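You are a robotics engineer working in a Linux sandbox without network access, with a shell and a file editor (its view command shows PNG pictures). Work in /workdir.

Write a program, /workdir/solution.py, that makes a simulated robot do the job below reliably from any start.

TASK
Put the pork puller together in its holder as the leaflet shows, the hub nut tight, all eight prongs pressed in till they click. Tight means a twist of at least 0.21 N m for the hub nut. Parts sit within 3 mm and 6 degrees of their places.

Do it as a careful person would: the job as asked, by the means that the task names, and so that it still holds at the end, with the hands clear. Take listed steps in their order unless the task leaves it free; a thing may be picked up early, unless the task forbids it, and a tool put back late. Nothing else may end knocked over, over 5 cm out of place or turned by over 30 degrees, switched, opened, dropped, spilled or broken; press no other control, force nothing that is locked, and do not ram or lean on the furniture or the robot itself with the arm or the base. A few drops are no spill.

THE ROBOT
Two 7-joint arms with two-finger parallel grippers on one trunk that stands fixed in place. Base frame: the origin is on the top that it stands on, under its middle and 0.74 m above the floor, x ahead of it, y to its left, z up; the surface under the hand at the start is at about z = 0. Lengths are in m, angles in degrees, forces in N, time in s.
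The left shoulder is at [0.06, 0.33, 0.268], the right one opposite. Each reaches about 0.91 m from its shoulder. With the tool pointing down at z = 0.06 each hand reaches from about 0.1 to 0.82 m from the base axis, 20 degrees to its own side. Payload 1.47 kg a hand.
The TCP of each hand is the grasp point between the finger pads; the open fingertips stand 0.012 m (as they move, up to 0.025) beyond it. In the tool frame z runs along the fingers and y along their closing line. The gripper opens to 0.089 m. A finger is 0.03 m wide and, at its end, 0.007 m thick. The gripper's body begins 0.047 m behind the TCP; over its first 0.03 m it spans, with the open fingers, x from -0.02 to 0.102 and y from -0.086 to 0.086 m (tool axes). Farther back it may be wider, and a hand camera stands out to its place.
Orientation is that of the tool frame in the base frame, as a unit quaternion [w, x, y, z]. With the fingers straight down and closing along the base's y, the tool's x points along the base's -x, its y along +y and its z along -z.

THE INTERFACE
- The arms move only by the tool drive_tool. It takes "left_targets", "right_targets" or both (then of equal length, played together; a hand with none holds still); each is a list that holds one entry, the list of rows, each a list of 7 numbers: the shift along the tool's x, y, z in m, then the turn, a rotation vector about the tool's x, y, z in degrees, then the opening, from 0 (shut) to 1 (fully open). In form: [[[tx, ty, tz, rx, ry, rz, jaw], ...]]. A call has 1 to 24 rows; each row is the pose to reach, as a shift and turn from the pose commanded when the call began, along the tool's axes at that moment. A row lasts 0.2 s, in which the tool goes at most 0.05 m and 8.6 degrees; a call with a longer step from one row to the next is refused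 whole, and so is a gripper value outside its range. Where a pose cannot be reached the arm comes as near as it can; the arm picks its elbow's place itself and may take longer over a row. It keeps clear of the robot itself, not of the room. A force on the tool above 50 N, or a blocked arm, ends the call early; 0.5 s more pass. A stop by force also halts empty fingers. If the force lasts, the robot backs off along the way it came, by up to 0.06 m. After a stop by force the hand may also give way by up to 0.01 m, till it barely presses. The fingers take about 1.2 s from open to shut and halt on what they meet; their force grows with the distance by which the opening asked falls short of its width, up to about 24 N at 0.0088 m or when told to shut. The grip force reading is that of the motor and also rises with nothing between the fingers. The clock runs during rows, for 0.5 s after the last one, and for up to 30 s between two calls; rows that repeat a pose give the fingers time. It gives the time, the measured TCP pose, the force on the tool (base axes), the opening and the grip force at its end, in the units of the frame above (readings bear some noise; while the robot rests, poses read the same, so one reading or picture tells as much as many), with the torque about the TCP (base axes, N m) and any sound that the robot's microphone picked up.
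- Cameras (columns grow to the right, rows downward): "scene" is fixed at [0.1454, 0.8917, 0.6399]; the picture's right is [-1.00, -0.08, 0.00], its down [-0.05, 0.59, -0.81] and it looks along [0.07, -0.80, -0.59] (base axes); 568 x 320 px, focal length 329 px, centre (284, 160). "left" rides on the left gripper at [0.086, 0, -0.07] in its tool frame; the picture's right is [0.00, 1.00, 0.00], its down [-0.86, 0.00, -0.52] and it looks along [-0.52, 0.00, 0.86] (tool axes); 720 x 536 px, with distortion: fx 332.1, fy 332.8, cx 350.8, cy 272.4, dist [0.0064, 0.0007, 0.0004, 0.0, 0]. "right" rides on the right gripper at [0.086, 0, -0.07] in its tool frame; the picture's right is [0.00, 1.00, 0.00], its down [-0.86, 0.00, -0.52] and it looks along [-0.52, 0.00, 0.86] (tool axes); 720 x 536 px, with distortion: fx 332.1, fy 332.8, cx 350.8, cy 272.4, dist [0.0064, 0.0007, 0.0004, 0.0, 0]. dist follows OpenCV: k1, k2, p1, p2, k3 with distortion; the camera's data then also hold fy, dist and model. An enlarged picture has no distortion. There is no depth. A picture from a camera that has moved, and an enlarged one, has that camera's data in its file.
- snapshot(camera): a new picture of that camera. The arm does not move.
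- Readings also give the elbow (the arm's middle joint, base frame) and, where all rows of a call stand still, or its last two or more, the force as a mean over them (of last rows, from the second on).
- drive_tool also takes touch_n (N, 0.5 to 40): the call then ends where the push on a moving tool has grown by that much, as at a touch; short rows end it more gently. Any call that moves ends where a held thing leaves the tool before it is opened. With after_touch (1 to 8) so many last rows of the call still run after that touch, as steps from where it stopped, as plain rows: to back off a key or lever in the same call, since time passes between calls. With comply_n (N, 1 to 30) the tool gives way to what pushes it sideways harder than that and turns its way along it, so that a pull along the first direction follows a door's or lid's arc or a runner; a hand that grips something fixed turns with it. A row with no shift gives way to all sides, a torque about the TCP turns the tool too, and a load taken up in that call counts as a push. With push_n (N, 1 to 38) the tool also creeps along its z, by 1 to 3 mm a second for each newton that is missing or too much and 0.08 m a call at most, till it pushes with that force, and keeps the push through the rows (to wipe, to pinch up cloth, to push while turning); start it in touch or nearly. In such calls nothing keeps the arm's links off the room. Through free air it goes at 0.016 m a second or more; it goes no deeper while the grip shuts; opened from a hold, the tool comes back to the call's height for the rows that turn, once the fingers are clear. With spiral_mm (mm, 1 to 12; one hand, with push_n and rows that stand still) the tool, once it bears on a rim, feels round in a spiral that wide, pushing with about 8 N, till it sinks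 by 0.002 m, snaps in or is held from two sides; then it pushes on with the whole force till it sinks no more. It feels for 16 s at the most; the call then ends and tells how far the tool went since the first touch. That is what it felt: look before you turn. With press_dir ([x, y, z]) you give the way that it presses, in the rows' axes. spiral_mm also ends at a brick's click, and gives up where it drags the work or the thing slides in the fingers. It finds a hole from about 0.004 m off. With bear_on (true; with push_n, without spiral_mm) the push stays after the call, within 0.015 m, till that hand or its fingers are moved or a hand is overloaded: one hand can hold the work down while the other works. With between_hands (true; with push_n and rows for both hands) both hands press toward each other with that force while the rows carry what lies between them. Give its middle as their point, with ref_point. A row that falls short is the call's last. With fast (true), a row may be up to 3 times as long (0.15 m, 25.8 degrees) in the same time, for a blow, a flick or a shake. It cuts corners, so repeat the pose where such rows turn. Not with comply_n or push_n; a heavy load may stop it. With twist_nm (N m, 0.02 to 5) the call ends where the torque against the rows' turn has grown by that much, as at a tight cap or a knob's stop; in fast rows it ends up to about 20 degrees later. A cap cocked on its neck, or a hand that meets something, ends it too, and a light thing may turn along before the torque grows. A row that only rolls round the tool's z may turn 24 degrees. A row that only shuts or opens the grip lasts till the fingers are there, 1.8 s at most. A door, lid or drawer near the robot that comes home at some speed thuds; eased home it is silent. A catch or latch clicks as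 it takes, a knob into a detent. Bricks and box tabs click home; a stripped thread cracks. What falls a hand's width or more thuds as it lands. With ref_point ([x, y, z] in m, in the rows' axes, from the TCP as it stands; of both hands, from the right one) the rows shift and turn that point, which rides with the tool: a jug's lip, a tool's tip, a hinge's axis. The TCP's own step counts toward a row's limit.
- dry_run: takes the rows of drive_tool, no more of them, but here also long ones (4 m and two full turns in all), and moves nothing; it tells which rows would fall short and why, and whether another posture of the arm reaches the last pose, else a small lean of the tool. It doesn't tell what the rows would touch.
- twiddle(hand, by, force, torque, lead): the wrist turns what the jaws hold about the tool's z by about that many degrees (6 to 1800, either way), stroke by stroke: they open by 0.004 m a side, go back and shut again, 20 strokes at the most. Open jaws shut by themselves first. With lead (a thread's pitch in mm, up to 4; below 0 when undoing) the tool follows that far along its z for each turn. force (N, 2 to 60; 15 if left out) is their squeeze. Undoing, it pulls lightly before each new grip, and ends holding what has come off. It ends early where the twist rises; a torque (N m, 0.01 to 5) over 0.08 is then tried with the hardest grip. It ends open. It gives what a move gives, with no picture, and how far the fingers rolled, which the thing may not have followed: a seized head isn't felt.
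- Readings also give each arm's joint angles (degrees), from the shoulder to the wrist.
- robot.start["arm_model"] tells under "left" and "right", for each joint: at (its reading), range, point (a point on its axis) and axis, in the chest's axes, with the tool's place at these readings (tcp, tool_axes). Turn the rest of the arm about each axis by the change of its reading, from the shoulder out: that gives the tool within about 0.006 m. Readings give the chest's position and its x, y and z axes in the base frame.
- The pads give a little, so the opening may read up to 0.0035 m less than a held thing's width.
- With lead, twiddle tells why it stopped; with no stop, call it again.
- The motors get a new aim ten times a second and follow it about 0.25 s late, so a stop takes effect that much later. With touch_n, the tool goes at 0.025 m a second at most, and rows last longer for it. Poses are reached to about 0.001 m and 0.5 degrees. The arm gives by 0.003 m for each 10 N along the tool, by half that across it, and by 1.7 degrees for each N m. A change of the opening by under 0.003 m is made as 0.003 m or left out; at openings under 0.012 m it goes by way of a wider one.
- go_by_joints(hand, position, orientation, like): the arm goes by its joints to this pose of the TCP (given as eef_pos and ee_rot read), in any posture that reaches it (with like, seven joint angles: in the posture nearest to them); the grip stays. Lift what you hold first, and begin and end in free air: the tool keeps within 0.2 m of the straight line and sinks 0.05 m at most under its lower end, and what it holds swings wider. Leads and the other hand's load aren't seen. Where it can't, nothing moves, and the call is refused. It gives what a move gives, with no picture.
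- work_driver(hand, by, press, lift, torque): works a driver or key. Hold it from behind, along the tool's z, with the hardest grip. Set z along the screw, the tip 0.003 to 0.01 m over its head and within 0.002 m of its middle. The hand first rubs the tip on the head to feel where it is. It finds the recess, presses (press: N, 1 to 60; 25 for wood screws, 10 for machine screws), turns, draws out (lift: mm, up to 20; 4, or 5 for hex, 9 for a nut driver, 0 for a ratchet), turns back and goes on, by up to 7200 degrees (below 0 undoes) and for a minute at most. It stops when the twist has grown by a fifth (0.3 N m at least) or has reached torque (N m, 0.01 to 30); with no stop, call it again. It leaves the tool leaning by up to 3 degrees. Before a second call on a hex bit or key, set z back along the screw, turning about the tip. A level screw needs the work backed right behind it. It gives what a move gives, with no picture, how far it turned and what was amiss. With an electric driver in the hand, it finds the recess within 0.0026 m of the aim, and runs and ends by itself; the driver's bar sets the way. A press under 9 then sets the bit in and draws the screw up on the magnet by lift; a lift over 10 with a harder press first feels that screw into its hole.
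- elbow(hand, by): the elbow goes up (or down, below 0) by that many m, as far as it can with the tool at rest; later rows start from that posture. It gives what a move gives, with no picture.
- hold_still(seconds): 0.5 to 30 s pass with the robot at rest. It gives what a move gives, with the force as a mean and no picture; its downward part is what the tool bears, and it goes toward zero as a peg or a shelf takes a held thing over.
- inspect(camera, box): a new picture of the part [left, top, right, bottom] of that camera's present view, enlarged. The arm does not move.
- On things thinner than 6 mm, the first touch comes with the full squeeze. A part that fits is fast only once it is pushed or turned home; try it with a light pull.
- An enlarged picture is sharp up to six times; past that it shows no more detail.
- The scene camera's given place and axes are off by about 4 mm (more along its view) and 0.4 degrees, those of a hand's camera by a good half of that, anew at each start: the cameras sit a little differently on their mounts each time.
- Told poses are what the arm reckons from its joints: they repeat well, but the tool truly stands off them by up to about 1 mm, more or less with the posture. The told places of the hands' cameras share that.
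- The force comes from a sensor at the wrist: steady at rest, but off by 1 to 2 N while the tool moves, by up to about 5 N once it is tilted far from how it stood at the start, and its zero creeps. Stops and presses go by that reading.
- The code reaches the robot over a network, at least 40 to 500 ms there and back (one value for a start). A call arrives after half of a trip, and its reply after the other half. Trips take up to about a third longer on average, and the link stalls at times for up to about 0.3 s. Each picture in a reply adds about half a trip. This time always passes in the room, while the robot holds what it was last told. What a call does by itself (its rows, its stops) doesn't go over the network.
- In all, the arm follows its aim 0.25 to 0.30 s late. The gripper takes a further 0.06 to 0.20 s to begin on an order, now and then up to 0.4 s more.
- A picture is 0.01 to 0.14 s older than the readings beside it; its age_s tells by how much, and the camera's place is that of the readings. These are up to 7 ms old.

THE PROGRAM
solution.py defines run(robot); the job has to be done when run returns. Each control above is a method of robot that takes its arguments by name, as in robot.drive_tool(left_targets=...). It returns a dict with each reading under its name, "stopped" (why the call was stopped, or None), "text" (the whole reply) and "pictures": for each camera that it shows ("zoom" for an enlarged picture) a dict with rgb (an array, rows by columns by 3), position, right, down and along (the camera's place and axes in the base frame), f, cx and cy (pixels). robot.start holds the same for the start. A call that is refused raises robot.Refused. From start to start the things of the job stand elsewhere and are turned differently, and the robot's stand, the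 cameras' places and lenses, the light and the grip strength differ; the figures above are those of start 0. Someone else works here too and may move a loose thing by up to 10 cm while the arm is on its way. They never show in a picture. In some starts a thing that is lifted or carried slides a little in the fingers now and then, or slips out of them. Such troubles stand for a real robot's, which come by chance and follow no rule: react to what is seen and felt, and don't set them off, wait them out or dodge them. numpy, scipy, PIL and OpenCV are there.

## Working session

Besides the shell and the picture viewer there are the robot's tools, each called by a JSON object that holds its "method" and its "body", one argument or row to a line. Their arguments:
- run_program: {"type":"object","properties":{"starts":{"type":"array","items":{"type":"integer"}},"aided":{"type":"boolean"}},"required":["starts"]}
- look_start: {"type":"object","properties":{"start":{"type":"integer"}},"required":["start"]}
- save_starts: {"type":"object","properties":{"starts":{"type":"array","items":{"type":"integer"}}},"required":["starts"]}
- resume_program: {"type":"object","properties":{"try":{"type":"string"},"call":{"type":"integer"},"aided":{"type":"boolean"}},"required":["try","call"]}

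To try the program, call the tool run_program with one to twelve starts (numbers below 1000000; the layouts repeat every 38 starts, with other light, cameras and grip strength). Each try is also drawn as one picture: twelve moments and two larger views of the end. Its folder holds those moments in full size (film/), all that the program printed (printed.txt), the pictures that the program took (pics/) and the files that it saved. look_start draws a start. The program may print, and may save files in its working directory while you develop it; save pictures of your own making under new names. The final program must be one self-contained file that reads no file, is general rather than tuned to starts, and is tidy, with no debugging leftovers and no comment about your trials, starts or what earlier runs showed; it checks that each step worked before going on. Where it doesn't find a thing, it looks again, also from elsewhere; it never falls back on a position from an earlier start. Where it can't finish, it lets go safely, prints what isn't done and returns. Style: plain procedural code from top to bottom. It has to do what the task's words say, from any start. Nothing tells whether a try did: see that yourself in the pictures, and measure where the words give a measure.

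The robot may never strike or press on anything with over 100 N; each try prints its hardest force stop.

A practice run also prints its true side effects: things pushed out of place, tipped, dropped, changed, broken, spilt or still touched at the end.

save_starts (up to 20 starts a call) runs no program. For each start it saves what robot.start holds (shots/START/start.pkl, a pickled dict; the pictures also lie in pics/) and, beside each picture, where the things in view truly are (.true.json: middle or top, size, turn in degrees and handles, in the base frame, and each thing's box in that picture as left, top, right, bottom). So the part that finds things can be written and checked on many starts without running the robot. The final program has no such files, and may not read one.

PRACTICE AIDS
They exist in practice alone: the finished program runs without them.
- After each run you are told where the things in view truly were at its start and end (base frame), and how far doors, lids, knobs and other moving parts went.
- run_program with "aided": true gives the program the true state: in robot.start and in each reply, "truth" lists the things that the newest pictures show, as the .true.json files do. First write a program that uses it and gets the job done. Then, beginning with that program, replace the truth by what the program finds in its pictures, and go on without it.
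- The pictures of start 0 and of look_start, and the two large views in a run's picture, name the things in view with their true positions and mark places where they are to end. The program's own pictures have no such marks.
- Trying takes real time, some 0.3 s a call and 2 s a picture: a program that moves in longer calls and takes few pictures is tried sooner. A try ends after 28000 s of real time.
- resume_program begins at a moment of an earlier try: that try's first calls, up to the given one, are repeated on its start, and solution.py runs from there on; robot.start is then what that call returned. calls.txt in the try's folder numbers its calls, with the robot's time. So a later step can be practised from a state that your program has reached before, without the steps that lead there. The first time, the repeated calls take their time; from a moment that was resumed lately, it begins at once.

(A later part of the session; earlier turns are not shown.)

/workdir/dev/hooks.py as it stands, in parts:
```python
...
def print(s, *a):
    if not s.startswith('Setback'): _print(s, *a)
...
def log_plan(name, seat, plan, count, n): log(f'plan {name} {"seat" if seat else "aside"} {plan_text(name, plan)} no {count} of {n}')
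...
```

```bash
cd /workdir && sed -n 1070,1600p solution.py
```

```text
def use(hand):
    """Parks the other arm, so that this one has the table to itself."""
    park('left' if hand == 'right' else 'right')
    job.hand = hand

# ---------------------------------------------------------------- looking around

FURNITURE = ['leaflet', 'holder', 'rack']
LOOSE_PARTS = ['guard', 'disc', 'sleeve', 'nut']
FAR_MERIT = 0.28
NEAR_MERIT = 0.36
TRACE = 0.16


def bodies(without=()):
    return [(SHAPES[name], pose) for name, pose in job.poses.items() if name not in without]


def loaded_rack():
    return SHAPES['rack'] + [solid for name in job.racked for solid in set_at(SHAPES[name], RACK_PLACES[name])]


def set_rack(pose):
    job.poses['rack'] = pose
    job.poses.update({name: chain(pose, standing(*np.array(RACK_PLACES[name]) * MM)) for name in job.racked})


def survey(bearings):
    views = []
    for hand in BASES:
        use(hand)
        set_fingers(hand, FULL_OPENING)
        for bearing in bearings:
            travel(hand, lookout(hand, bearing))
            views.append(with_colours(wide_view(hand)))
    return views


def recognise(names, views):
    """Notes where the views show those of the things that are missing. Of two in one place, the likelier counts."""
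    found = [(name, merit, pose) for name in names if name not in job.poses
             for pose, merit in candidates(name, loaded_rack() if name == 'rack' else SHAPES[name], views, bodies())]
    for name, merit, pose in sorted(found, key=merit_of, reverse=True):
        if merit > FAR_MERIT and name not in job.poses and all(length(pose[0] - at[0]) > 0.025 for at in job.poses.values()):
            job.poses[name] = pose
            if name == 'rack':
                set_rack(pose)


def find_things(names):
    """Looks the table over, again from other places if need be. Only the furniture has to be found here."""
    views = []
    for bearings in ((50, 8, -35), (70, 30, -14, -60)):
        if any(name not in job.poses for name in names):
            views += survey(bearings)
            job.sides = table_sides(views)
            recognise([name for name in names if name in FURNITURE], views)
            recognise([name for name in names if name in LOOSE_PARTS], views)
    missing = [name for name in FURNITURE if name not in job.poses]
    if missing:
        raise Setback('not found: ' + ', '.join(missing))


def in_sight(hand, tool, spots):
    """How well the hand's camera would see each of the spots with the tool at the pose."""
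    mount, focal, centre, size = job.camera[hand]
    camera = chain(tool, mount)
    local = to_local(camera, spots)
    pixels = local[:, :2] / local[:, 2:] * focal + centre
    seen = ((pixels > 40) & (pixels < size - 40)).all(1)
    seen[seen] = unhidden(spots[seen], camera[0], [(finger_shape(FULL_OPENING), tool), *TRUNK, *bodies()])
    return seen / np.maximum(length(local), 0.45)


def roomy_poses(hand, terms):
    """Those of the poses, given in the arm's terms, at which the open hand has room to spare."""
    poses = [arm_pose(hand, values) for values in terms]
    room = spare_room(hand, stacked(poses), hand_skin(FULL_OPENING), obstacles(hand))
    return [pose for pose, gaps in zip(poses, room) if gaps.min() > 8 * MM]


def look_round(spots, tried):
    """Three enlarged views from high up, chosen so that each spot shows in most of them, and from different sides.

    Their places are added to the list of those that have been tried.
    """
    options = [(hand, pose) for hand in BASES for pose in roomy_poses(hand, [
        [bearing * OUTWARD[hand], radius, 0.37, 0, lean, 0]
        for bearing in range(-60, 76, 15) for radius, lean in ((0.22, -31), (0.33, -31), (0.42, 0))])]
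    sights = np.array([in_sight(hand, pose, spots) for hand, pose in options])
    eyes = np.array([chain(pose, job.camera[hand][0])[0] for hand, pose in options])
    wanted, views = np.ones(len(spots)), []
    for _ in range(3):
        novelty = np.min([np.ones(len(eyes)), *[length(eyes - eye) / 0.2 for eye in tried]], axis=0)
        best = np.argmax(sights @ wanted * novelty * [1 + 0.2 * (hand == job.hand) for hand, _ in options])
        wanted[sights[best] > 0] *= 0.5
        tried.append(eyes[best])
        hand, pose = options[best]
        use(hand)
        set_fingers(hand, FULL_OPENING)
        travel(hand, pose)
        views.append(with_colours(close_view(hand, spots, 0.02)))
    return views


def look_closer(name, guess, grounds):
    """Measures a stray part in views of its own; tells whether it is there."""
    points = to_base(guess, skin(SHAPES[name], height_of(name) / 4))
    views = look_round(points[::len(points) // 60 + 1], [])
    cells = open_cells(points.mean(0), 0.03, job.poses['leaflet'])
    guesses = [guess, *likely_poses(name, views, job.poses, cells, grounds)[:4], *[flipped(name, guess)] * (name not in COLOURS)]
    pose, merit = max((fit_stray(name, guess, views, bodies()) for guess in guesses), key=merit_of)
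    if merit > NEAR_MERIT:
        job.poses[name] = pose
    return merit > NEAR_MERIT


def find_stray(name):
    """Searches the table and the top of the stack for a part. It may also be where it last stood, or in its seat."""
    if name not in job.lost:
        note_loss(name, seat_of(name), job.poses['holder'][0])
    (last, places), grounds = job.lost[name], ground_heights(bodies())
    while places:
        place, tried = places[0]
        on_stack = place[2] > 0
        cells = open_cells(place, 0.085 if on_stack else 0.16, job.poses['leaflet'])
        few = tuple(cells[::len(cells) // 100 + 1].T)
        views = look_round(MAP[few] + grounds[0 if on_stack else 1][few][:, None] * UP, tried) if len(cells) else []
        del places[0]
        if not views:
            continue
        guesses = [last, seat_of(name), raised(seat_of(name), 0.016), *likely_poses(name, views, job.poses, cells, grounds)]
        found = sorted((fit_stray(name, guess, views, bodies()) for guess in guesses), key=merit_of, reverse=True)
        elsewhere = [result for result in found if length(result[0][0] - found[0][0][0]) > height_of(name)]
        if any(merit > FAR_MERIT and look_closer(name, pose, grounds) for pose, merit in found[:1] + elsewhere[:1]):
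            return
    raise Setback(f'the {name} is nowhere to be seen')


def wrist_sweep(hand, height):
    """Poses over the holder, or nearly so, through which the wrist can roll as far as may be."""
    bearing, radius = arm_terms(hand, job.poses['holder'])[:2]
    sweeps = []
    for aside, above in product((0, 0.03, 0.06, 0.09), (0, 0.05)):
        reach = min(radius, 0.57) + aside * np.sign(0.38 - radius)
        poses = [arm_pose(hand, [bearing, reach, height + above, 0, 0, roll]) for roll in range(-120, 121, 10)]
        roomy = spare_room(hand, stacked(poses), hand_skin(FULL_OPENING), obstacles(hand)).min(1) > 6 * MM
        stretches = np.split(np.flatnonzero(roomy), np.flatnonzero(np.diff(np.flatnonzero(roomy)) > 1) + 1)
        sweeps += [(len(numbers) - 60 * (aside + above), [poses[k] for k in numbers]) for numbers in stretches if len(numbers)]
    return max(sweeps, key=lambda sweep: sweep[0], default=(0, []))[1]


def calibrate(hand):
    """Finds how the camera truly sits on the hand, from views of the holder with the wrist turned."""
    use(hand)
    holder, low, high = job.poses['holder'], wrist_sweep(hand, 0.11), wrist_sweep(hand, 0.22)
    views, marks, pixels = [], [], []
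    for share, poses in ((0, high), (0.05, low), (0.5, low), (0.95, low), (1, high)):
        order = np.argsort(abs(np.linspace(0, 1, len(poses)) - share))
        pose = next((poses[k] for k in order if in_reach(hand, poses[k])), None)
        if pose is None or not persist(1, travel, hand, pose):
            continue
        view = close_view(hand, holder[0], 0.085)
        seen, merit = fit([view], SHAPES['holder'], holder, [10, 10, 4, 0.5, 0.5, 3], [12, 12, 0, 0, 0, 2],
                          others=bodies(['holder']))
        if merit > 0.4:
            views.append(view)
            marks.append(to_local(seen, visible_edges(view, SHAPES['holder'], seen)[0]))
            pixels.append(project(view, to_base(seen, marks[-1])))
    if len(views) < 3:
        raise Setback(f'the {hand} camera did not get a good look at the holder')

    def solved(values):
        return (values[:3], turn(values[3:6])), shifted(holder, [*values[6:8], 0, 0, 0, values[8]], (holder[0], np.eye(3)))

    def misfit(values):
        error, place = solved(values * spread)
        moved = [SimpleNamespace(**{**vars(view), 'pose': chain(view.pose, error)}) for view in views]
        misses = [project(view, to_base(place, mark)) - seen for view, mark, seen in zip(moved, marks, pixels)]
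        return np.r_[np.vstack(misses).ravel() * 0.1, values]

    spread = np.array([2.5 * MM] * 3 + [0.3] * 3 + [10 * MM, 10 * MM, 3])
    result = least_squares(misfit, np.zeros(9))
    job.mount_error[hand], place = solved(result.x * spread)
    if job.calibrated:
        job.offset[hand] = holder[0] - place[0]
        job.aim[hand] = job.aim[hand][0] + job.offset[hand], job.aim[hand][1]
    else:
        job.poses['holder'] = place
    job.calibrated.append(hand)


# ---------------------------------------------------------------- choosing a grip

def grip_rule(lows, body, width, approach, release, entry, spins=range(0, 360, 15)):
    """In mm: heights for the fingers' lowest corner over the foot of the standing part, the stretch of the lying part that
    can be gripped, its width, the openings to come and to let go with, and how deep it goes in; then the sides to grip it from."""
    sizes = dict(lows=lows, body=body, width=width, approach=approach, release=release, entry=entry)
    return SimpleNamespace(spins=spins, **{key: np.multiply(value, MM) for key, value in sizes.items()})


GRIPS = {'shaft': grip_rule([96, 114], [60, 136], 12, 36, 36, 35.5),
         'guard': grip_rule([10], [], 32, 56, 52, 98),
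         'sleeve': grip_rule([14, 22], [0, 36], 24, 44, 42, 76),
         'disc': grip_rule([11], [], 28, 37, 37, 40, range(45, 360, 90)),
         'nut': grip_rule([4, 8], [0, 18], 28, 48, 42, 9.5),
         **{name: grip_rule([20, 32], [0, 43], 12, 32, 22, 10) for name in PRONGS[:4]},
         **{name: grip_rule([30, 52], [0, 65], 12, 32, 22, 10) for name in PRONGS[4:]}}
SEATS = {'shaft': 16 * MM, 'guard': 74 * MM, 'sleeve': 96 * MM, 'disc': 132 * MM, 'nut': 162.5 * MM}
STEPS = [*SEATS, *PRONGS]
NUT_DOWN = 156 * MM


def seat_of(name):
    """The pose that the part takes when it is put in its place."""
    if name in PRONGS:
        kind, _, number = name.split()
        return chain(job.poses['disc'], standing(*np.array([*SOCKETS[kind][int(number) - 1], 6]) * MM))
    base = job.poses['holder'][0] if name == 'shaft' else to_base(job.poses['shaft'], UP * height_of('shaft'))
    return standing(*base[:2], SEATS[name], yaw_of(job.poses['holder']))


def set_disc(pose):
    job.poses['disc'] = pose
    job.poses.update({name: seat_of(name) for name in PRONGS if name in job.placed})


def spun(pose, spin):
    return chain(pose, standing(0, 0, 0, spin))


def tool_on(name, lean, low, depth=None):
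    """The tool's pose in the part's frame. With a depth, the fingers reach only so far past a lying part's axis."""
    axes, cos, sin = turn([0, lean, 0]) * [1, -1, -1], np.cos(np.radians(lean)), abs(np.sin(np.radians(lean)))
    past = 10 * MM * sin if depth is None else depth - 16 * MM * cos
    return np.array([-np.sign(lean) * past, 0, low + 16 * MM * sin]) - axes[:, 2] * fingertip(GRIPS[name].width), axes


def cross_grips(name, stretch, skews):
    """Grips across a lying part from either end, with the pads' deepest corner anywhere along the stretch.

    Only with the tool halfway between upright and level can the part then be stood on the table.
    """
    (start, end), middle, radius, grips = stretch, height_of(name) / 2, GRIPS[name].width / 2, []
    for corner, lean, depth, skew in product(np.arange(start + 2 * MM, end + 0.025, 7 * MM), (88, -88, 74, -74, 60, -60, 45, -45),
                                             np.unique(np.round([radius - 0.8 * MM, radius - 3 * MM, radius / 2], 4)), skews):
        slope = abs(np.radians(lean))
        held = np.clip([corner - min(depth * np.tan(slope), 0.032), corner + depth / np.tan(slope)], start, end)
        if np.ptp(held) > 4 * MM:
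            tool = shifted(tool_on(name, lean, corner - 0.032 * np.sin(slope), depth), np.array([0, 0, 0, skew, 0, 0]),
                           standing(0, 0, held.mean()))
            cost = 0.04 / depth + 0.06 / np.ptp(held) + abs(skew) / 3
            bonus = 18 * (abs(lean) == 45 and corner > 0.022 and name != 'shaft')
            grips += [(cost + 150 * abs(held.mean() - middle) - bonus, tool),
                      (cost + 150 * abs(start + end - held.mean() - middle) - bonus * (name == 'sleeve'),
                       chain(((start + end) * UP, turn([180, 0, 0])), tool))]
    return grips


def end_grips(name):
    """Grips from end to end of a lying part, for one that has rolled against something."""
    height = height_of(name)
    return [(8 + 40 / depth + abs(offset) / 2, (np.array([fingertip(height) - depth * MM, offset * MM, height / 2]),
                                                turn([0, -90, 0]) @ turn(UP * side)))
            for side, offset, depth in product((-90, 90), (0, 6, -6, 11, -11, 14, -14), (2.5, 4.5, 9))]


def grip_styles(name, to_seat, makeshift):
    """Ways to hold the part as it now rests: a cost and the tool's pose on it, by the width that it has there.

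    A makeshift grip may take a lying prong by its point, and a rod askew, which the fingers draw straight as they shut.
    """
    rule, tilt = GRIPS[name], tilt_of(job.poses[name])
    styles, lying = {rule.width: []}, tilt > 30 and len(rule.body)
    if makeshift:
        stretch = (0, height_of(name) - 1 * MM) if name in PRONGS else rule.body
        return {rule.width: cross_grips(name, stretch, (0, 12, -12, 24, -24))} if lying and name not in COLOURS else {}
    if tilt < 70 or not lying:
        styles[rule.width] += [(8 * k + max(lean / 3, -lean / 2), tool_on(name, lean, low))
                               for k, low in enumerate(rule.lows if name in job.lost else rule.lows[:1])
                               for lean in (0, 10, 20, 30, 40, -12, -24, -35, -45, -58)]
    if lying and (name == 'shaft' or not to_seat):
        styles[rule.width] += cross_grips(name, rule.body, [0])
    if lying and not to_seat and height_of(name) < 0.08:
        styles[height_of(name)] = end_grips(name)
    return {width: grips for width, grips in styles.items() if grips}


def drawn_back(name):
    """A part that lies, or stands close under the stack, is drawn out along the fingers. All else goes straight up."""
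    pose = job.poses[name]
    gaps = [distance(shape, to_local(place, pose[0])) for shape, place, _ in eaves(name)]
    return tilt_of(pose) > 30 or (pose[0][2] < 0.0125 and min(gaps, default=1) < 0.03)


def way_out(axes, back):
    """Two shifts by which the tool leaves a grip: up between its fingers, then back or on up."""
    across = axes[..., 1]
    up = unit(UP - across * across[..., 2:])
    return (0.012 * up, 0.012 * up - 0.06 * axes[..., 2]) if back else (0.04 * up, 0.07 * up)


def way_into_open(name):
    """The level shift that takes the lifted part out from under the stack."""
    points = to_base(raised(job.poses[name], 0.012), skin(SHAPES[name], 6 * MM))
    shifts = [(unit((points.mean(0) - job.poses['holder'][0]) * [1, 1, 0]) * step, np.eye(3)) for step in np.arange(0, 0.1, 0.005)]
    return shifts[(gaps_left(stacked(shifts), points, eaves(name)) > 3 * MM).all(1).argmax()][0]


def awkwardness(hand, poses, points, things, back=False, leeway=0):
    """How tight things are for the tool at each of the poses and on its way out; endless where it doesn't fit."""
    places, axes = poses
    room, (first, last) = np.full((len(places), len(things) + 1), ROOMY), way_out(axes, back)
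    room[:, -1] = np.where(axes[:, 2, 2] < -0.05, np.minimum(arm_posture(hand, poses)[0], ROOMY), -1)
    for shift, cloud in ((0, points[::29]), (0, points), (first, points), ((first + last) / 2, points), (last, points)):
        fits = (room.min(1) > -leeway) & (room[:, -1] > 0)
        room[fits] = np.minimum(room[fits], spare_room(hand, ((places + shift)[fits], axes[fits]), cloud, things))
    costs = 10 * ((1 - room / ROOMY) ** 2).sum(1) - 8 / MM * np.minimum(room.min(1), 0)
    for place, failed in (pose for owner, pose in job.mishaps if owner == hand):
        likeness = np.maximum((axes * failed).sum((1, 2)) - 2.4, 0) / 0.6
        costs += (length(places - place) < 0.15) * (3 + 12 * likeness)
    return np.where((room.min(1) > -leeway) & (room[:, -1] > 0), costs, np.inf)


def pick_costs(name, hand, tools, points, leeway):
    """How awkward it is to take the part with the tool at each of the poses, and to bring it out into the open."""
    back, out, things = drawn_back(name), way_into_open(name), obstacles(hand, [name])
    costs = awkwardness(hand, tools, points, things, back, leeway)
    fits = np.flatnonzero(costs < np.inf)
    places, axes = tools[0][fits], tools[1][fits]
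    near, far = way_out(axes, back)
    blocked = (gaps_left((places + far * back, axes), points, eaves(name)) < 0).any(1)
    for shift in (near, far) if out.any() else ():
        blocked |= spare_room(hand, (places + shift + out, axes), points, things).min(1) < -leeway
    costs[fits[blocked]] = np.inf
    return costs


def put_costs(name, hand, tools, points, on_shaft, leeway=0):
    return awkwardness(hand, tools, points, obstacles(hand, [*STEPS[:STEPS.index(name)] * on_shaft, name]), leeway=leeway)


def grip_plans(name, seat=None, makeshift=False):
    """Plans to take the part, those with most room first. If it is only to be moved aside, they may be tight."""
    rule, here, plans = GRIPS[name], job.poses[name], []
    spins = np.array(rule.spins) + (round(heading(here[1][2])) if tilt_of(here) > 30 and name != 'disc' else 0)
    barred = np.where((spins - spins[:, None]) % 90 * (name in KEYED), np.inf, 0)
    for hand, (width, grips) in product(BASES, grip_styles(name, bool(seat), makeshift).items()):
        picks, puts = ([chain(part, tool) for (_, tool), part in product(grips, [spun(pose, spin) for spin in spins])]
                       for pose in (here, seat or here))
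        reach = length(here[0] - BASES[hand]) ** 2 + length((seat or here)[0] - BASES[hand]) ** 2
        costs = np.array([[cost + 5 * reach] * len(spins) for cost, _ in grips])[:, :, None] + barred
        if seat:
            points = hand_skin(rule.release, width)
            costs += put_costs(name, hand, stacked(puts), points, name in SEATS).reshape(len(grips), 1, -1)
        put_spins, costs = costs.argmin(2).ravel(), costs.min(2).ravel()
        for extra, play in [(0, rule.approach - rule.width), (5, 7 * MM)][:1 + (name in job.lost and not makeshift)]:
            opening = min(width + play, FULL_OPENING)
            totals = costs + extra + pick_costs(name, hand, stacked(picks), hand_skin(opening, width), 0 if seat else 1.3 * MM)
            plans += [SimpleNamespace(cost=totals[k], hand=hand, width=width, opening=opening, tool=picks[k],
                                      on_part=chain(inverse(here), picks[k]), at_seat=puts[k - k % len(spins) + put_spins[k]])
                      for k in np.flatnonzero(totals < (np.inf if seat else 80))]
    return sorted(plans, key=lambda plan: plan.cost)


def choose_grip(name, seat=None, makeshift=False):
    """The best plan that the robot itself finds in reach, or None."""
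    plans = grip_plans(name, seat, makeshift)
    for count, plan in enumerate(plans[:40]):
        use(plan.hand)
        if in_reach(plan.hand, plan.tool) and (not seat or in_reach(plan.hand, plan.at_seat)):
            return plan
    return None


def choose_place(hand, places, opening, extras=0):
    """Of the places for the held part, the number of the one at which the hand has most room; or None."""
    tools = [chain(place, inverse(job.grip)) for place in places]
    on_shaft = bool(length((places[0][0] - job.poses['holder'][0])[:2]) < 0.02)
    costs = put_costs(job.held, hand, stacked(tools), hand_skin(opening, job.width), on_shaft, 1.5 * MM) + extras
    return next((k for k in np.argsort(costs)[:24] if costs[k] < np.inf and in_reach(hand, tools[k])), None)


# ---------------------------------------------------------------- taking a part

def lose(name):
    """Forgets where a thing was, and gives up the attempt."""
    pose = job.poses.pop(name)
    for carried in job.racked if name == 'rack' else ():
        del job.poses[carried]
    job.racked = [other for other in job.racked if other != name]
    job.placed = [other for other in job.placed if other != name]
    note_loss(name, pose, pose[0])
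    raise mishap(f'the {name} is not where it was')


def shows_countersink(view, pose):
    """The nut's thread starts only at the countersunk end of its bore, which belongs at the bottom."""
    return fit([view], [turned([(5.25, 18)])], pose, [0.25, 0.25, 0.25, 0, 0, 0])[1] > FAR_MERIT


def spot_part(hand, name, search):
    """Measures the part where it is thought to rest, with the rack if it stands in that."""
    pose = job.poses[name]
    ends = ends_of(name, pose)
    if name in job.racked:
        view = close_view(hand, ends, 0.03 + search * MM)
        ranges = [search, search, 0, 0, 0, search / 4]
        rack, merit = fit([view], loaded_rack(), job.poses['rack'], ranges, ranges, (pose[0], np.eye(3)),
                          bodies(['rack', *job.racked]))
        if merit < FAR_MERIT:
            lose('rack')
        set_rack(rack)
        if fit([view], SHAPES[name], job.poses[name], [0.3, 0.3, 0.3, 0.3, 0.3, 0], others=bodies([name]))[1] < TRACE:
            lose(name)
        return
    view = close_view(hand, ends, radius_of(name) + (search + 4) * MM)
    askew = tilt_of(pose) > 0.1
    spin = search / 2 * (name == 'disc' or tilt_of(pose) > 30)
    spread, ranges = [search, search, 0.5, askew, askew, spin], [search, search, 0, 0, 0, spin]
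    seen, merit = fit([view], SHAPES[name], pose, spread, ranges, (ends.mean(0), np.eye(3)), bodies([name]))
    if name in PRONGS and tilt_of(pose) > 30:
        other, other_merit = fit([view], SHAPES[name], flipped(name, seen), [3, 3, 0.5, 1, 1, 2], [4, 4, 0, 0, 0, 2],
                                 (ends.mean(0), np.eye(3)), bodies([name]))
        if other_merit > max(merit + 0.08, NEAR_MERIT):
            job.poses[name] = other
            raise Setback(f'the {name} lies the other way round')
    if merit < (NEAR_MERIT if name in COLOURS else FAR_MERIT):
        lose(name)
    job.poses[name] = seen
    if name == 'nut' and tilt_of(seen) < 30 and shows_countersink(view, seen):
        job.poses[name] = flipped(name, seen)
        raise Setback('the nut stands upside down')


def drawn_straight(tool, part):
    """The pose to which the shutting fingers turn a rod that lay askew between them."""
    across, along = tool[1][:, 1], part[1][:, 2]
    spin = unit(np.cross(across, along)) * np.degrees(np.arcsin(across @ along))
    crossing = part[0] + along * ((tool[0] - part[0]) @ across) / (across @ along)
    return shifted(part, np.r_[0, 0, 0, spin], standing(*crossing))


def shut_on(name, plan):
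    """With the open fingers round the part, measures it once more and grips it."""
    hand = plan.hand
    spot_part(hand, name, 3)
    tool = chain(job.poses[name], plan.on_part)
    if length(tool[0] - measured(hand)[0]) > 0.8 * MM:
        trim(hand, tool, to_base(tool, 0.02 * UP))
    set_fingers(hand, 0)
    job.width, job.opening = opening_of(hand), plan.opening
    if not (5 * MM if name in PRONGS else plan.width - 3.5 * MM) < job.width < plan.width + 3.5 * MM:
        raise mishap(f'the fingers did not close on the {name}')
    job.held, job.origin, job.taken_at, job.trips = name, job.poses.pop(name), measured(hand), 0
    if 0.1 < abs(plan.on_part[1][2, 1]) < 0.7:
        job.origin = drawn_straight(job.taken_at, job.origin)
    job.grip = chain(inverse(measured(hand)), job.origin)
    job.grip[0][1] -= ends_of(name, job.grip)[:, 1].mean()
    job.racked = [other for other in job.racked if other != name]


def take(name, plan):
    """Grips the part and brings it out into the open. Where that fails, the hand comes out by the same way."""
    hand, shifts = plan.hand, way_out(plan.tool[1], drawn_back(name))
    set_fingers(hand, plan.opening)
    travel(hand, (plan.tool[0] + shifts[1], plan.tool[1]))
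    spot_part(hand, name, 12)
    tool = chain(job.poses[name], plan.on_part)
    if pick_costs(name, hand, stacked([tool]), hand_skin(plan.opening, plan.width), 1.6 * MM)[0] == np.inf:
        raise Setback(f'the {name} needs another grip')
    (near, far), out = ((tool[0] + shift, tool[1]) for shift in shifts), way_into_open(name)
    trim(hand, far, to_base(far, 0.02 * UP))
    try:
        if not drive(hand, [near, tool], touch_n=4) and length(measured(hand)[0] - tool[0]) > 2 * MM:
            raise mishap(f'the fingers did not get down to the {name}')
        shut_on(name, plan)
        drive(hand, [near], touch_n=15)
        if opening_of(hand) < job.width - 1.5 * MM:
            set_down(hand)
            note_loss(name, job.poses.pop(name), job.origin[0])
            raise mishap(f'the {name} slid through the fingers')
        drive(hand, [(place + out, axes) for place, axes in [near] * bool(out.any()) + [far]], touch_n=15)
    except Setback:
        set_fingers(hand, plan.opening)
        for pose in (near, far):
            drive(hand, [pose], touch_n=6)
        raise


def set_down(hand):
    """Lowers the held part, which is over the place where it is to be left, till it rests, and lets go."""
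    name = job.held
    drive(hand, [raised(chain(job.origin, inverse(job.grip)), -1 * MM)], touch_n=3)
    job.held, job.poses[name] = None, job.origin
    set_fingers(hand, job.opening)


def openness(spots, without=()):
    """How far each spot is from the things that hinder a hand, and from the table's edges."""
    gaps = [distance(shape, to_local(pose, spots)) for shape, pose in bodies(without)]
    gaps += [spots[..., 0] - 0.08, spots[..., 1] - job.sides[0] - 0.03, job.sides[1] - spots[..., 1] - 0.03]
    gaps += [length((spots - place)[..., :2]) - 0.12 for place in (*BASES.values(), 0, job.poses['holder'][0])]
    return np.min(gaps, axis=0)


def free_spots(name, hand):
    """Places on the table in easy reach, with room all round and near where the held part was; and their costs."""
    spots = np.array([(x, y, 0.02) for x in np.arange(0.18, 0.47, 0.04) for y in np.arange(-0.6, 0.61, 0.04)])
    spots = spots[length(spots - BASES[hand]) < 0.56]
    gaps = openness(spots) - max(radius_of(name), height_of(name) / 2)
    costs, best = 15 * length(spots - job.origin[0]) - 150 * np.minimum(gaps, 0.08), []
    for k in np.argsort(costs):
        if gaps[k] > 0.02 and len(best) < 10 and all(length(spots[k] - spots[other]) > 0.06 for other in best):
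            best.append(k)
    return spots[best], costs[best]


def standing_up_costs(name, hand, places):
    """How awkward it would be to take the part from where it lies at each of the places, so as to stand it up."""
    costs, low = [], max(height_of(name) / 2 - 0.022, 0)
    for lean, roll in ((45, 180), (-45, 0)):
        level = [(pose[0], turn(UP * heading(pose[1][:, 2])) @ turn([0, 90, 0]) @ turn(UP * roll)) for pose in places]
        tools = stacked([chain(pose, tool_on(name, lean, low, 3 * MM)) for pose in level])
        costs.append(awkwardness(hand, tools, hand_skin(GRIPS[name].approach, GRIPS[name].width), obstacles(hand), True))
    return np.min([*costs, np.full(len(places), 60)], axis=0)


def resting_place(name, hand):
    """Where to leave the held part: upright on a free spot, else lying there, else back where it was taken."""
    flat, lying = laid_flat(name, job.origin), tilt_of(job.origin) > 45
```

```bash
cd /workdir && sed -n 1600,2119p solution.py
```

```text
    flat, lying = laid_flat(name, job.origin), tilt_of(job.origin) > 45
    flat = spun((flat[0] - ends_of(name, flat).mean(0) * [1, 1, 0], flat[1]), heading(flat[1][2]) - heading(-job.grip[1][2]))
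    spots, costs = free_spots(name, hand)
    for rest in [standing(0, 0)] * (name != 'shaft') + [flat] * bool(lying):
        lift = max(0.8 * MM - lowest_finger(chain(rest, inverse(job.grip)), job.width), 0)
        places = [chain(standing(*spot[:2], lift, yaw), rest) for spot in spots for yaw in range(0, 360, 15)]
        if places and (rest is flat or lift < radius_of(name) / 3):
            extras = np.repeat(costs, 24) + (standing_up_costs(name, hand, places) if rest is flat else 0)
            best = choose_place(hand, places, job.opening, extras)
            if best is not None:
                return places[best], lift
    return chain(job.taken_at, job.grip), 0


def lay_aside(hand):
    name = job.held
    if name == 'sleeve' and job.grip[1][2, 2] > 0.3:
        job.grip = flipped(name, job.grip)
    job.origin, lift = resting_place(name, hand)
    travel(hand, raised(chain(job.origin, inverse(job.grip)), 0.025))
    set_down(hand)
    job.poses[name] = raised(job.origin, -lift)
    drive(hand, [raised(job.aim[hand], 0.06)])


def shift_cost(name, shift):
    """A nudge should take the part into the open, where it can be gripped, and not run it into something or over an edge."""
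    real, others = job.poses[name], bodies([name])
    lines = np.linspace(*ends_of(name, real), 9) + shift * np.linspace(0, 1, 11)[:, None, None]
    gaps = np.min([distance(shape, to_local(pose, lines[1:])) for shape, pose in others + TRUNK], axis=0)
    blocked = np.maximum.accumulate(gaps.min(1) < 2 * MM).mean()
    cost = 40 * blocked - 300 * np.minimum(openness(lines[-1] * [1, 1, 0] + 0.05 * UP, [name]), 0.06).mean()
    if ground_under(lines[0, 4], others) - ground_under(lines[-1, 4], others) > 0.03:
        return cost + 60
    job.poses[name] = real[0] + shift, real[1]
    grips, job.poses[name] = blocked < 0.5 and grip_plans(name), real
    return cost + (grips[0].cost / 2 if grips else 70)


def nudge_plans(name, hand, way):
    """Plans to shove the part this way with the shut fingertips, by various spans.

    The face that meets the part has to be steep, or it would jam it against the ground.
    """
    ends, points, radius = ends_of(name, job.poses[name]), hand_skin(0), GRIPS[name].width / 2
    axes = np.array([turn(UP * azimuth) @ turn([0, tilt, 0]) @ turn(UP * roll) * [1, -1, -1]
                     for azimuth, tilt, roll in product(range(0, 360, 15), (10, 22, 31, 38, 45), range(0, 360, 90))])
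    axes = axes[abs(axes[:, :, 2] @ way + 0.14) < 0.42]
    tips = skin(finger_shape(0)[:2], 1.5 * MM) @ axes.transpose(0, 2, 1)
    lowest = np.array([[*tip[tip[:, 2] < tip[:, 2].min() + 6 * MM, :2].mean(0), tip[:, 2].min()] for tip in tips])
    marks = np.linspace(*ends, 7)[1:-1]
    if abs(unit(ends[1] - ends[0]) @ way) > 0.5:
        marks = ends[np.argmin(ends @ way)] + np.outer([0, 6, -6], np.cross(way, UP)) * MM
    marks = marks - UP * radius * length(job.poses[name][1][:2, 2])
    offsets = np.array(list(product((4, 9, 20), (1.8, 6.5))) * len(marks)) * MM
    spots = np.repeat(marks, 6, axis=0) - way * (radius + offsets[:, :1]) + UP * offsets[:, 1:]
    places, (backs, rises) = (spots[:, None] - lowest).reshape(-1, 3), np.repeat(offsets, len(axes), axis=0).T
    axes, plans = np.tile(axes, (len(spots), 1, 1)), []
    costs = awkwardness(hand, (places, axes), points, obstacles(hand), True, 1 * MM) / 3 + rises / MM
    best = np.argsort(costs)[:min(np.isfinite(costs).sum(), 300)]
    places, axes, costs, backs = places[best], axes[best], costs[best], backs[best]
    for span in (0.02, 0.04, 0.06, 0.085, 0.115):
        goals = places + np.outer(span + backs, way)
        costs = costs + awkwardness(hand, (goals, axes), points, obstacles(hand, [name]), True, 1 * MM) / 25
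        plans += [SimpleNamespace(cost=costs[k], hand=hand, span=span, start=(places[k], axes[k]), end=(goals[k], axes[k]))
                  for k in np.argsort(costs)[:3] if costs[k] < np.inf]
    return plans


def choose_nudge(name):
    """The best plan in reach to slide the part along its axis or roll it across."""
    plans = []
    for angle in range(0, 360, 90):
        way = np.array([*around(1, heading(job.poses[name][1][:, 2]) + angle), 0])
        found = [plan for hand in BASES for plan in nudge_plans(name, hand, way)]
        shift_costs = {span: shift_cost(name, way * span) for span in {plan.span for plan in found}}
        plans += [(plan.cost + shift_costs[plan.span], plan) for plan in found]
    for cost, plan in sorted(plans, key=lambda entry: entry[0]):
        use(plan.hand)
        if in_reach(plan.hand, plan.start) and in_reach(plan.hand, plan.end):
            return plan
    raise Setback(f'no way to reach the {name}')


def nudge(name):
    """Shoves a part that the fingers cannot get round. It then has to be looked for again."""
    plan = choose_nudge(name)
    hand, (start, axes) = plan.hand, plan.start
    near, far = way_out(axes, True)
    set_fingers(hand, 0)
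    travel(hand, (start + far, axes))
    if drive(hand, [(start + near, axes), plan.start], touch_n=4) or length(measured(hand)[0] - start) < 3 * MM:
        drive(hand, [plan.end], touch_n=4)
    place = job.aim[hand][0]
    drive(hand, [(place + shift + unit(start - plan.end[0]) * 3 * MM, axes) for shift in (0, near, far)], touch_n=8)
    job.poses[name] = job.poses[name][0] + (place - start) * [1, 1, 0], job.poses[name][1]
    lose(name)


def hindrance(name):
    """A loose part that keeps the fingers from getting round this one, or None."""
    real, middle, found = dict(job.poses), ends_of(name, job.poses[name]).mean(0), None
    loose = [other for other in STEPS[1:] if other in real and other not in (name, *job.placed)]
    for other in sorted(loose, key=lambda other: distance(SHAPES[other], to_local(real[other], middle)))[:3]:
        del job.poses[other]
        if not found and grip_plans(name):
            found = other
    job.poses = real
    return found


def move_aside(name):
    """Moves the part into the open. If it cannot be gripped, what hinders that is moved instead, or else it is shoved."""
    if not job.held:
        plan = choose_grip(name)
        other = None if plan else hindrance(name)
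        plan = plan or choose_grip(other or name, makeshift=not other)
        if not plan:
            nudge(name)
        take(other or name, plan)
    spot_held(job.hand, held_view(job.hand))
    lay_aside(job.hand)


def hemmed_in(name):
    """Tells whether it would be much harder to get at the part once those before it are on the holder."""
    real = dict(job.poses)
    for earlier in STEPS[:STEPS.index(name)]:
        job.poses[earlier] = seat_of(earlier)
    seat = seat_of(name)
    later, job.poses = grip_plans(name, seat), real
    now = grip_plans(name, seat)
    return not later or bool(now) and later[0].cost > now[0].cost + 7


def make_room(name):
    """Moves the part aside if the growing stack would hem it in."""
    if not job.held and name not in job.poses:
        find_stray(name)
    if job.held or hemmed_in(name):
        move_aside(name)


# ---------------------------------------------------------------- putting a part in

def pad_frame(tool, part):
    """A frame in the middle of where the pads bear on the part, with z along the part and y across the fingers."""
    axis = to_local(tool, np.linspace(*ends_of(job.held, part), 80))
    outside = distance([block((-16, 16), (-9, 9), (-5, 25))], axis)
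    across, along = tool[1][:, 1], part[1][:, 2]
    return to_base(tool, axis[outside <= outside.min()].mean(0)), np.c_[np.cross(across, along), across, along]


def spot_held(hand, view):
    """Measures how the held part now sits in the fingers. It may have slid down or swung, unless held by its ends."""
    name, tool = job.held, measured(hand)
    if abs(job.grip[1][1, 2]) > 0.7:
        return
    part, twist = chain(tool, job.grip), 3 * (name == 'disc')
    pads, lay = pad_frame(tool, part), tilt_of(job.origin) > 30
    pose, merit = fit([view], SHAPES[name], part, [1.2, 0.8, 1.2, 0.5, 1, twist], [2, 1.5, 2, 0, 2, twist], pads, bodies())
    slides = [(raised(part, -slide * MM), [0.4, 0.8, 3, 0.5, 2, twist], [0, 1.5, 8, 0, 8, twist]) for slide in (6, 20, 34)]
    swings = [(shifted(part, np.array([0, 0, 0, 0, swing, 0]), pads), [1.5, 0.8, 3, 0.5, 3, twist], [0, 1.5, 5, 0, 3, twist])
              for swing in range(-48, 49, 6)]
    for tries in (slides, swings):
        other, other_merit = max((fit([view], SHAPES[name], start, spread, search, (pads[0], pad_frame(tool, start)[1]), bodies())
                                  for start, spread, search in tries), key=merit_of)
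        if other_merit > max(merit + 0.08, NEAR_MERIT):
            pose, merit = other, other_merit
        if merit > FAR_MERIT and not lay:
            break
    if merit > FAR_MERIT:
        job.grip = chain(inverse(tool), pose)


def spot_square(hand, view):
    """Measures how the square end of the held shaft is turned."""
    part = chain(measured(hand), job.grip)
    seen, merit = fit_roll([view], 'shaft', part, bodies())
    if merit > fit([view], SHAPES['shaft'], part, [0.5, 0.5, 0, 0, 0, 0], None, part, bodies())[1] + 0.02:
        roll = yaw_of(chain(inverse(part), seen))
        job.grip, job.origin = spun(job.grip, roll), spun(job.origin, roll)


def held_view(hand, points=()):
    name, part = job.held, chain(measured(hand), job.grip)
    return close_view(hand, [*ends_of(name, part), *points], max(radius_of(name) + 2 * MM, 0.025))


def spot_seat(hand, view, name):
    """Measures the holder, the shaft's tip or the disc anew, whichever is to take the part."""
    base = 'holder' if name == 'shaft' else 'disc' if name in PRONGS else 'shaft'
    others = bodies([base]) + [(SHAPES[name], chain(measured(hand), job.grip))]
    frame = (seat_of(name)[0] + UP * GRIPS[name].entry, np.eye(3))
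    spread = [1.5, 1.5, 0.7, 0, 0, 0.2] if base == 'holder' else [1.5, 1.5, 0.7, 0.3, 0.3, 1.5 * (base == 'disc')]
    pose, merit = fit([view], SHAPES[base], job.poses[base], spread, [3, 3, 0, 0, 0, 0], frame, others)
    if base != 'disc':
        if merit > NEAR_MERIT:
            job.poses[base] = pose
        return
    if merit < NEAR_MERIT:
        pose, merit = max((fit([view], SHAPES[base], spun(job.poses[base], yaw), [2, 2, 0.7, 0, 0, 5], [3, 3, 0, 0, 0, 6],
                               others=others) for yaw in range(-40, 41, 10)), key=merit_of)
    if merit < NEAR_MERIT:
        raise Setback(f'the socket for the {name} cannot be made out')
    set_disc(pose)


def push(hand, force, shifts=np.zeros((5, 3)), **options):
    """Pushes straight down with the force while the tool goes through the shifts."""
    axes = job.aim[hand][1]
    rows = [[*np.round(shift @ axes, 6).tolist(), 0, 0, 0, job.jaw[hand]] for shift in shifts]
    note_reply(job.robot.drive_tool(**{hand + '_targets': [rows]}, push_n=force, press_dir=(-UP @ axes).tolist(), **options))
    job.aim[hand] = measured(hand)
    check_hold(hand)


def feel_for_hole(hand):
    """Feels round under a light push; tells whether the held part is then in a hole."""
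    push(hand, 6, spiral_mm=3)
    return clicked() or 'two sides' in (job.reading['stopped'] or '')


def clicked():
    return any('snap' in sound or 'click' in sound for sound in job.heard)


def press_home(hand, forces):
    """Presses on a prong, harder and harder and rocking it a little, till it clicks; then eases off.

    Under load the arm bends away from its base, so it is led toward the base by as much.
    """
    inward = (BASES[hand] - job.aim[hand][0]) * [1, 1, 0]
    lead = 0.17 * MM * np.outer([0.25, 0.5, 0.75, 1, 1], inward / length(inward))
    loops = [(*around(1.2 * MM * (1 + k // 8), 45 * k), 0) for k in range(16)] + [(0, 0, 0)] * 2
    last = 0
    for force in forces:
        if not clicked():
            push(hand, force, lead * (force - last))
            last = force
        if not clicked():
            push(hand, force, np.array(loops))
    push(hand, 1, -lead * last)


def set_upright(name, hand):
    """Leads a clicked prong back to its place over the holder, since the shaft tilts and turns in its play."""
    holder, disc = job.poses['holder'], job.poses['disc']
    askew = wrap(yaw_of(disc) - yaw_of(holder), 90)
    set_disc(standing(*holder[0][:2], disc[0][2], yaw_of(disc) - askew * (abs(askew) < 5)))
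    shift = (seat_of(name)[0] - chain(measured(hand), job.grip)[0]) * [1, 1, 0]
    if length(shift) < 5 * MM:
        drive(hand, [(job.aim[hand][0] + shift, job.aim[hand][1])])


def put(name, hand):
    """Carries the held part to its place, sets it in, and lets go.

    The guard slides the last bit by itself, as the hand would meet the shaft's tip.
    """
    rule, short = GRIPS[name], 24 * MM if name == 'guard' else 0
    unsure = name == 'shaft' and name in job.lost

    def tool_at(height):
        return chain(chain(seat_of(name), standing(0, 0, height, spin)), inverse(job.grip))

    def is_in():
        depth = rule.entry - to_local(seat_of(name), chain(measured(hand), job.grip)[0])[2]
        return depth > max(rule.entry - short - 6 * MM, 5 * MM)

    view = held_view(hand, [chain(measured(hand), job.grip)[0] - 0.03 * UP])
    spot_held(hand, view)
    if unsure:
        spot_square(hand, view)
    spins = range(0, 360, 90 if name in KEYED else 15)
    best = choose_place(hand, [spun(seat_of(name), spin) for spin in spins], rule.release)
    job.trips += 1
    if best is None or job.trips > 3:
        lay_aside(hand)
        raise Setback(f'the {name} cannot be put in as it is held')
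    spin = spins[best]
    travel(hand, tool_at(rule.entry + 0.03))
    for twist in (0, 6, -12):
        mouth = seat_of(name)[0] + UP * rule.entry
        view = held_view(hand, [mouth])
        spot_held(hand, view)
        if name not in ('guard', 'disc'):
            spot_seat(hand, view, name)
        spin += twist * unsure
        trim(hand, tool_at(rule.entry + 4 * MM), mouth)
        drive(hand, [tool_at(short or -2 * MM)], touch_n=4)
        if not is_in():
            feel_for_hole(hand)
        if is_in() and name in PRONGS:
            press_home(hand, [15])
        if is_in() and (name not in PRONGS or clicked() or feel_for_hole(hand)):
            break
        drive(hand, [tool_at(rule.entry + 0.03)])
    else:
        lay_aside(hand)
        raise mishap(f'the {name} does not go in')
    if job.reading[hand + '_ft_force'][2] > 4:
        push(hand, 1)
    if name in PRONGS and clicked():
        set_upright(name, hand)
    job.held, job.poses[name] = None, seat_of(name)
    set_fingers(hand, rule.release)
    top = job.poses[name][0][2] + max(height_of(name), rule.entry)
    drive(hand, [raised(job.aim[hand], top + 0.012 - lowest_finger(job.aim[hand], rule.release))])


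def measure_seated(name, hand, heights=(0,)):
    """Measures a placed part, trying it so many mm higher; returns its pose, or None if it isn't there."""
    pose = job.poses[name]
    ends = to_base(pose, [0 * UP, (height_of(name) + max(heights) * MM) * UP])
    view = close_view(hand, ends, max(radius_of(name) + 2 * MM, 0.03))
    spin = 3 * (name == 'disc')
    seen, merit = max((fit([view], SHAPES[name], raised(pose, height * MM), [0.5, 0.5, 3, 0.5, 0.5, spin],
                           [0, 0, 8, 0, 0, spin], others=bodies([name])) for height in heights), key=merit_of)
    return seen if merit > NEAR_MERIT else None


def check_seat(name, hand):
    """Makes sure that the part is down on its seat; if it hangs above that, it is to be taken again."""
    seen = measure_seated(name, hand, (0, 14, 28))
    if seen is None:
        lose(name)
    if seen[0][2] > SEATS[name] + 3 * MM:
        job.poses[name] = seen
        raise Setback(f'the {name} has not gone down to its seat')
    if name == 'disc':
        job.poses[name] = standing(*job.poses[name][0], yaw_of(seen))


def fell_into_place(name):
    """Tells whether a part that was lost has come to rest in its seat, and notes it there if so."""
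    pose, seat = job.poses[name], seat_of(name)
    off, askew = pose[0] - seat[0], name == 'disc' and abs(wrap(yaw_of(pose) - yaw_of(seat), 90)) > 3
    if length(off[:2]) > 4 * MM or off[2] > 5 * MM or tilt_of(pose) > 10 or askew:
        return False
    job.poses[name] = standing(*seat[0], yaw_of(pose)) if name == 'disc' else seat
    return True


# ---------------------------------------------------------------- making it fast

def onto_nut(hand):
    """Brings the open fingers round the nut, upright and with the wrist in the middle of its range."""
    def tool_at(height):
        return arm_pose(hand, [*arm_terms(hand, raised(chain(job.poses['nut'], tool_on('nut', 0, GRIPS['nut'].lows[0])), height))[:5], 0])

    set_fingers(hand, GRIPS['nut'].release)
    travel(hand, tool_at(0.025))
    seen = measure_seated('nut', hand)
    if seen is None:
        lose('nut')
    job.poses['nut'] = standing(*seen[0])
    trim(hand, tool_at(0.025), seen[0] + 0.025 * UP)
    if not drive(hand, [tool_at(0)], touch_n=4):
        raise Setback('the fingers did not get down to the nut')


def off_nut(hand):
    job.aim[hand] = measured(hand)
    set_fingers(hand, GRIPS['nut'].release)
    drive(hand, [raised(job.aim[hand], 0.03)])


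def stands_twist(hand):
    """Turns the nut on with the hardest grip, and tells whether it stands a good deal more than is asked."""
    set_fingers(hand, 0)
    rows = [[0, 0, 0, 0, 0, 1.5 * k, 0] for k in range(1, 25)]
    note_reply(job.robot.drive_tool(**{hand + '_targets': [rows]}, twist_nm=0.26))
    return 'torque grew' in (job.reading['stopped'] or '')


def tighten(hand):
    """Runs the nut down and tightens it. Where it binds before it is down, it is backed off and started again."""
    stopped = False
    for _ in range(9):
        onto_nut(hand)
        down = job.poses['nut'][0][2] < NUT_DOWN + 2 * MM
        if stopped and down and stands_twist(hand):
            off_nut(hand)
            return
        if stopped and not down:
            note_reply(job.robot.twiddle(hand=hand, by=-200, force=24, lead=-1.25))
            stopped = False
        else:
            note_reply(job.robot.twiddle(hand=hand, by=1800, force=15, torque=0.3, lead=1.25))
            stopped = bool(job.reading['stopped'])
        off_nut(hand)
    raise Setback('the nut does not get tight')


def press_tip(name, hand):
    """Presses a prong that stands in its socket home with the shut fingertips."""
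    top = to_base(job.poses[name], UP * height_of(name))
    goal = top + 0.025 * UP, arm_pose(hand, arm_terms(hand, measured(hand)) * [1, 1, 1, 0, 0, 1])[1]
    travel(hand, raised(goal, 0.015))
    set_fingers(hand, 0)
    trim(hand, raised(goal, 0.008), top + 0.008 * UP)
    if drive(hand, [raised(goal, -0.004)], touch_n=3):
        lose(name)
    press_home(hand, [18, 26, 34])
    drive(hand, [raised(job.aim[hand], 0.02)])
    if not clicked():
        raise Setback(f'the {name} did not click')


# ---------------------------------------------------------------- the job

PATIENCE = 1500


def pick_up(name):
    """Takes the part so that it can be put in; if it rests badly for that, moves it aside first."""
    for _ in range(4):
        plan = choose_grip(name, seat_of(name))
        if plan:
            take(name, plan)
            return
        move_aside(name)
    raise Setback(f'no way to put in the {name}')


def fit_part(name):
    """Does what is left to do for the part."""
    if job.held not in (None, name):
        lay_aside(job.hand)
    if name not in job.placed and not job.held:
        find_things(['rack'])
        if name not in job.poses:
            find_stray(name)
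        if not fell_into_place(name):
            job.heard = []
            pick_up(name)
    if job.held:
        put(name, job.hand)
        if name not in PRONGS:
            check_seat(name, job.hand)
    job.placed.append(name)
    job.mishaps = []
    if name == 'nut':
        tighten(job.hand)
    if name in PRONGS and not clicked():
        press_tip(name, job.hand)


def get_ready():
    for hand in BASES:
        drive(hand, [raised(job.aim[hand], 0.38 - job.aim[hand][0][2])])
    for hand in BASES:
        reset_arm(hand)
    find_things(FURNITURE + LOOSE_PARTS)
    for hand in ('right', 'left'):
        if hand not in job.calibrated:
            calibrate(hand)


def back_off():
    """Lets go of anything but the part that is being carried, and lifts the hand."""
    hand = job.hand
    if not job.held and job.jaw[hand] == 0:
        set_fingers(hand, opening_of(hand) + 0.012)
    job.aim[hand] = measured(hand)
    drive(hand, [raised(job.aim[hand], np.clip(0.37 - job.aim[hand][0][2], 0, 0.06))], touch_n=10)


def persist(tries, action, *arguments):
    """Does the action, afresh after each setback but not for ever; tells whether it came through."""
    deadline = job.reading['time_s'] + PATIENCE
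    for attempt in range(tries):
        if job.reading['time_s'] > deadline:
            break
        try:
            if attempt:
                back_off()
            action(*arguments)
            return True
        except (Setback, job.robot.Refused) as trouble:
            print(f'Setback: {trouble}')
    return False


def leave():
    """Puts back what may still be held, and takes both hands clear."""
    if job.held:
        lay_aside(job.hand)
    back_off()
    for hand in sorted(BASES, key=lambda hand: hand != job.hand):
        park(hand)


def begin(robot):
    job.robot, job.reading, job.heard, job.mishaps = robot, robot.start, [], []
    job.poses, job.racked, job.calibrated, job.placed = {}, list(RACK_PLACES), [], []
    job.held, job.hand, job.goal, job.lost, job.sides = None, 'left', None, {}, (0, 0)
    job.offset = {hand: np.zeros(3) for hand in BASES}
    job.mount_error = {hand: standing(0, 0) for hand in BASES}
    job.jaw = {hand: 1 for hand in BASES}
    job.aim = {hand: measured(hand) for hand in BASES}
    job.camera = {}
    for hand in BASES:
        picture = robot.start['pictures'][hand]
        job.camera[hand] = (chain(inverse(measured(hand)), told_camera(picture)), picture['f'],
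                            (picture['cx'], picture['cy']), np.array(picture['rgb'].shape[1::-1]))


def run(robot):
    begin(robot)
    undone = list(STEPS)
    if persist(3, get_ready):
        for name in ('sleeve', 'disc', 'nut'):
            persist(4, make_room, name)
        while undone and persist(16, fit_part, undone[0]):
            undone.pop(0)
    if not persist(3, leave):
        print('Not done: taking the hands clear')
    print('Not done: ' + ', '.join(undone) if undone else 'The pork puller is together: nut tight, eight prongs clicked in.')
```

```bash
cd /workdir && python3 - <<'EOF'
import re
p='src/f_task.py'
s=open(p).read()
print([l for l in s.split('\n') if 'count' in l and ('#D' in l or 'enumerate' in l)])
EOF
cat dev/build.sh; grep -n "count, plan" -A5 src/f_task.py
```

```text
['    for count, plan in enumerate(plans[:40]):', '            log_plan(name, seat, plan, count, len(plans))  #D']
cd /workdir
if [ "$1" = final ]; then cat src/*.py | grep -v '#D$' > solution.py; else cat src/*.py dev/hooks.py > solution.py; fi
python3 -c "import ast;ast.parse(open('solution.py').read())"
370:    for count, plan in enumerate(plans[:40]):
371-        use(plan.hand)
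372-        if in_reach(plan.hand, plan.tool) and (not seat or in_reach(plan.hand, plan.at_seat)):
373-            log_plan(name, seat, plan, count, len(plans))  #D
374-            return plan
375-    log(f'no plan of {len(plans)}')  #D
```

```bash
cd /workdir && python3 - <<'EOF'
import glob,re
p='src/f_task.py'
s=open(p).read()
s=s.replace("    for count, plan in enumerate(plans[:40]):\n","    for plan in plans[:40]:\n")
s=s.replace("log_plan(name, seat, plan, count, len(plans))  #D","log_plan(name, seat, plan, plans.index(plan), len(plans))  #D")
open(p,'w').write(s)
# two blank lines between files
for f in sorted(glob.glob('src/*.py')):
    t=open(f).read()
    t=t.strip('\n')+'\n'
    if not f.endswith('a_head.py'):
        t='\n\n'+t
    open(f,'w').write(t)
EOF
sh dev/build.sh final && python3 dev/lint.py; diff solution.py /tmp/solution_051.py; python3 -m pycodestyle --max-line-length=140 solution.py 2>&1 | head; grep -n "open(\|print(\|truth\|#D" solution.py; awk 'length>135' solution.py | wc -l; cp solution.py /tmp/solution_053.py
```

```text
undefined set()
unused ['run']
148d147
< 
737d735
< 
1077d1074
< 
1441c1438
<     for plan in plans[:40]:
---
>     for count, plan in enumerate(plans[:40]):
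2034c2031,2032
<         find_things(['rack'])
---
>         if name not in job.poses and name in job.racked:
>             find_things(['rack'])
python3.13: No module named pycodestyle
1375:def way_into_open(name):
1399:    back, out, things = drawn_back(name), way_into_open(name), obstacles(hand, [name])
1544:    (near, far), out = ((tool[0] + shift, tool[1]) for shift in shifts), way_into_open(name)
2084:            print(f'Setback: {trouble}')
2121:        print('Not done: taking the hands clear')
2122:    print('Not done: ' + ', '.join(undone) if undone else 'The pork puller is together: nut tight, eight prongs clicked in.')
1
```

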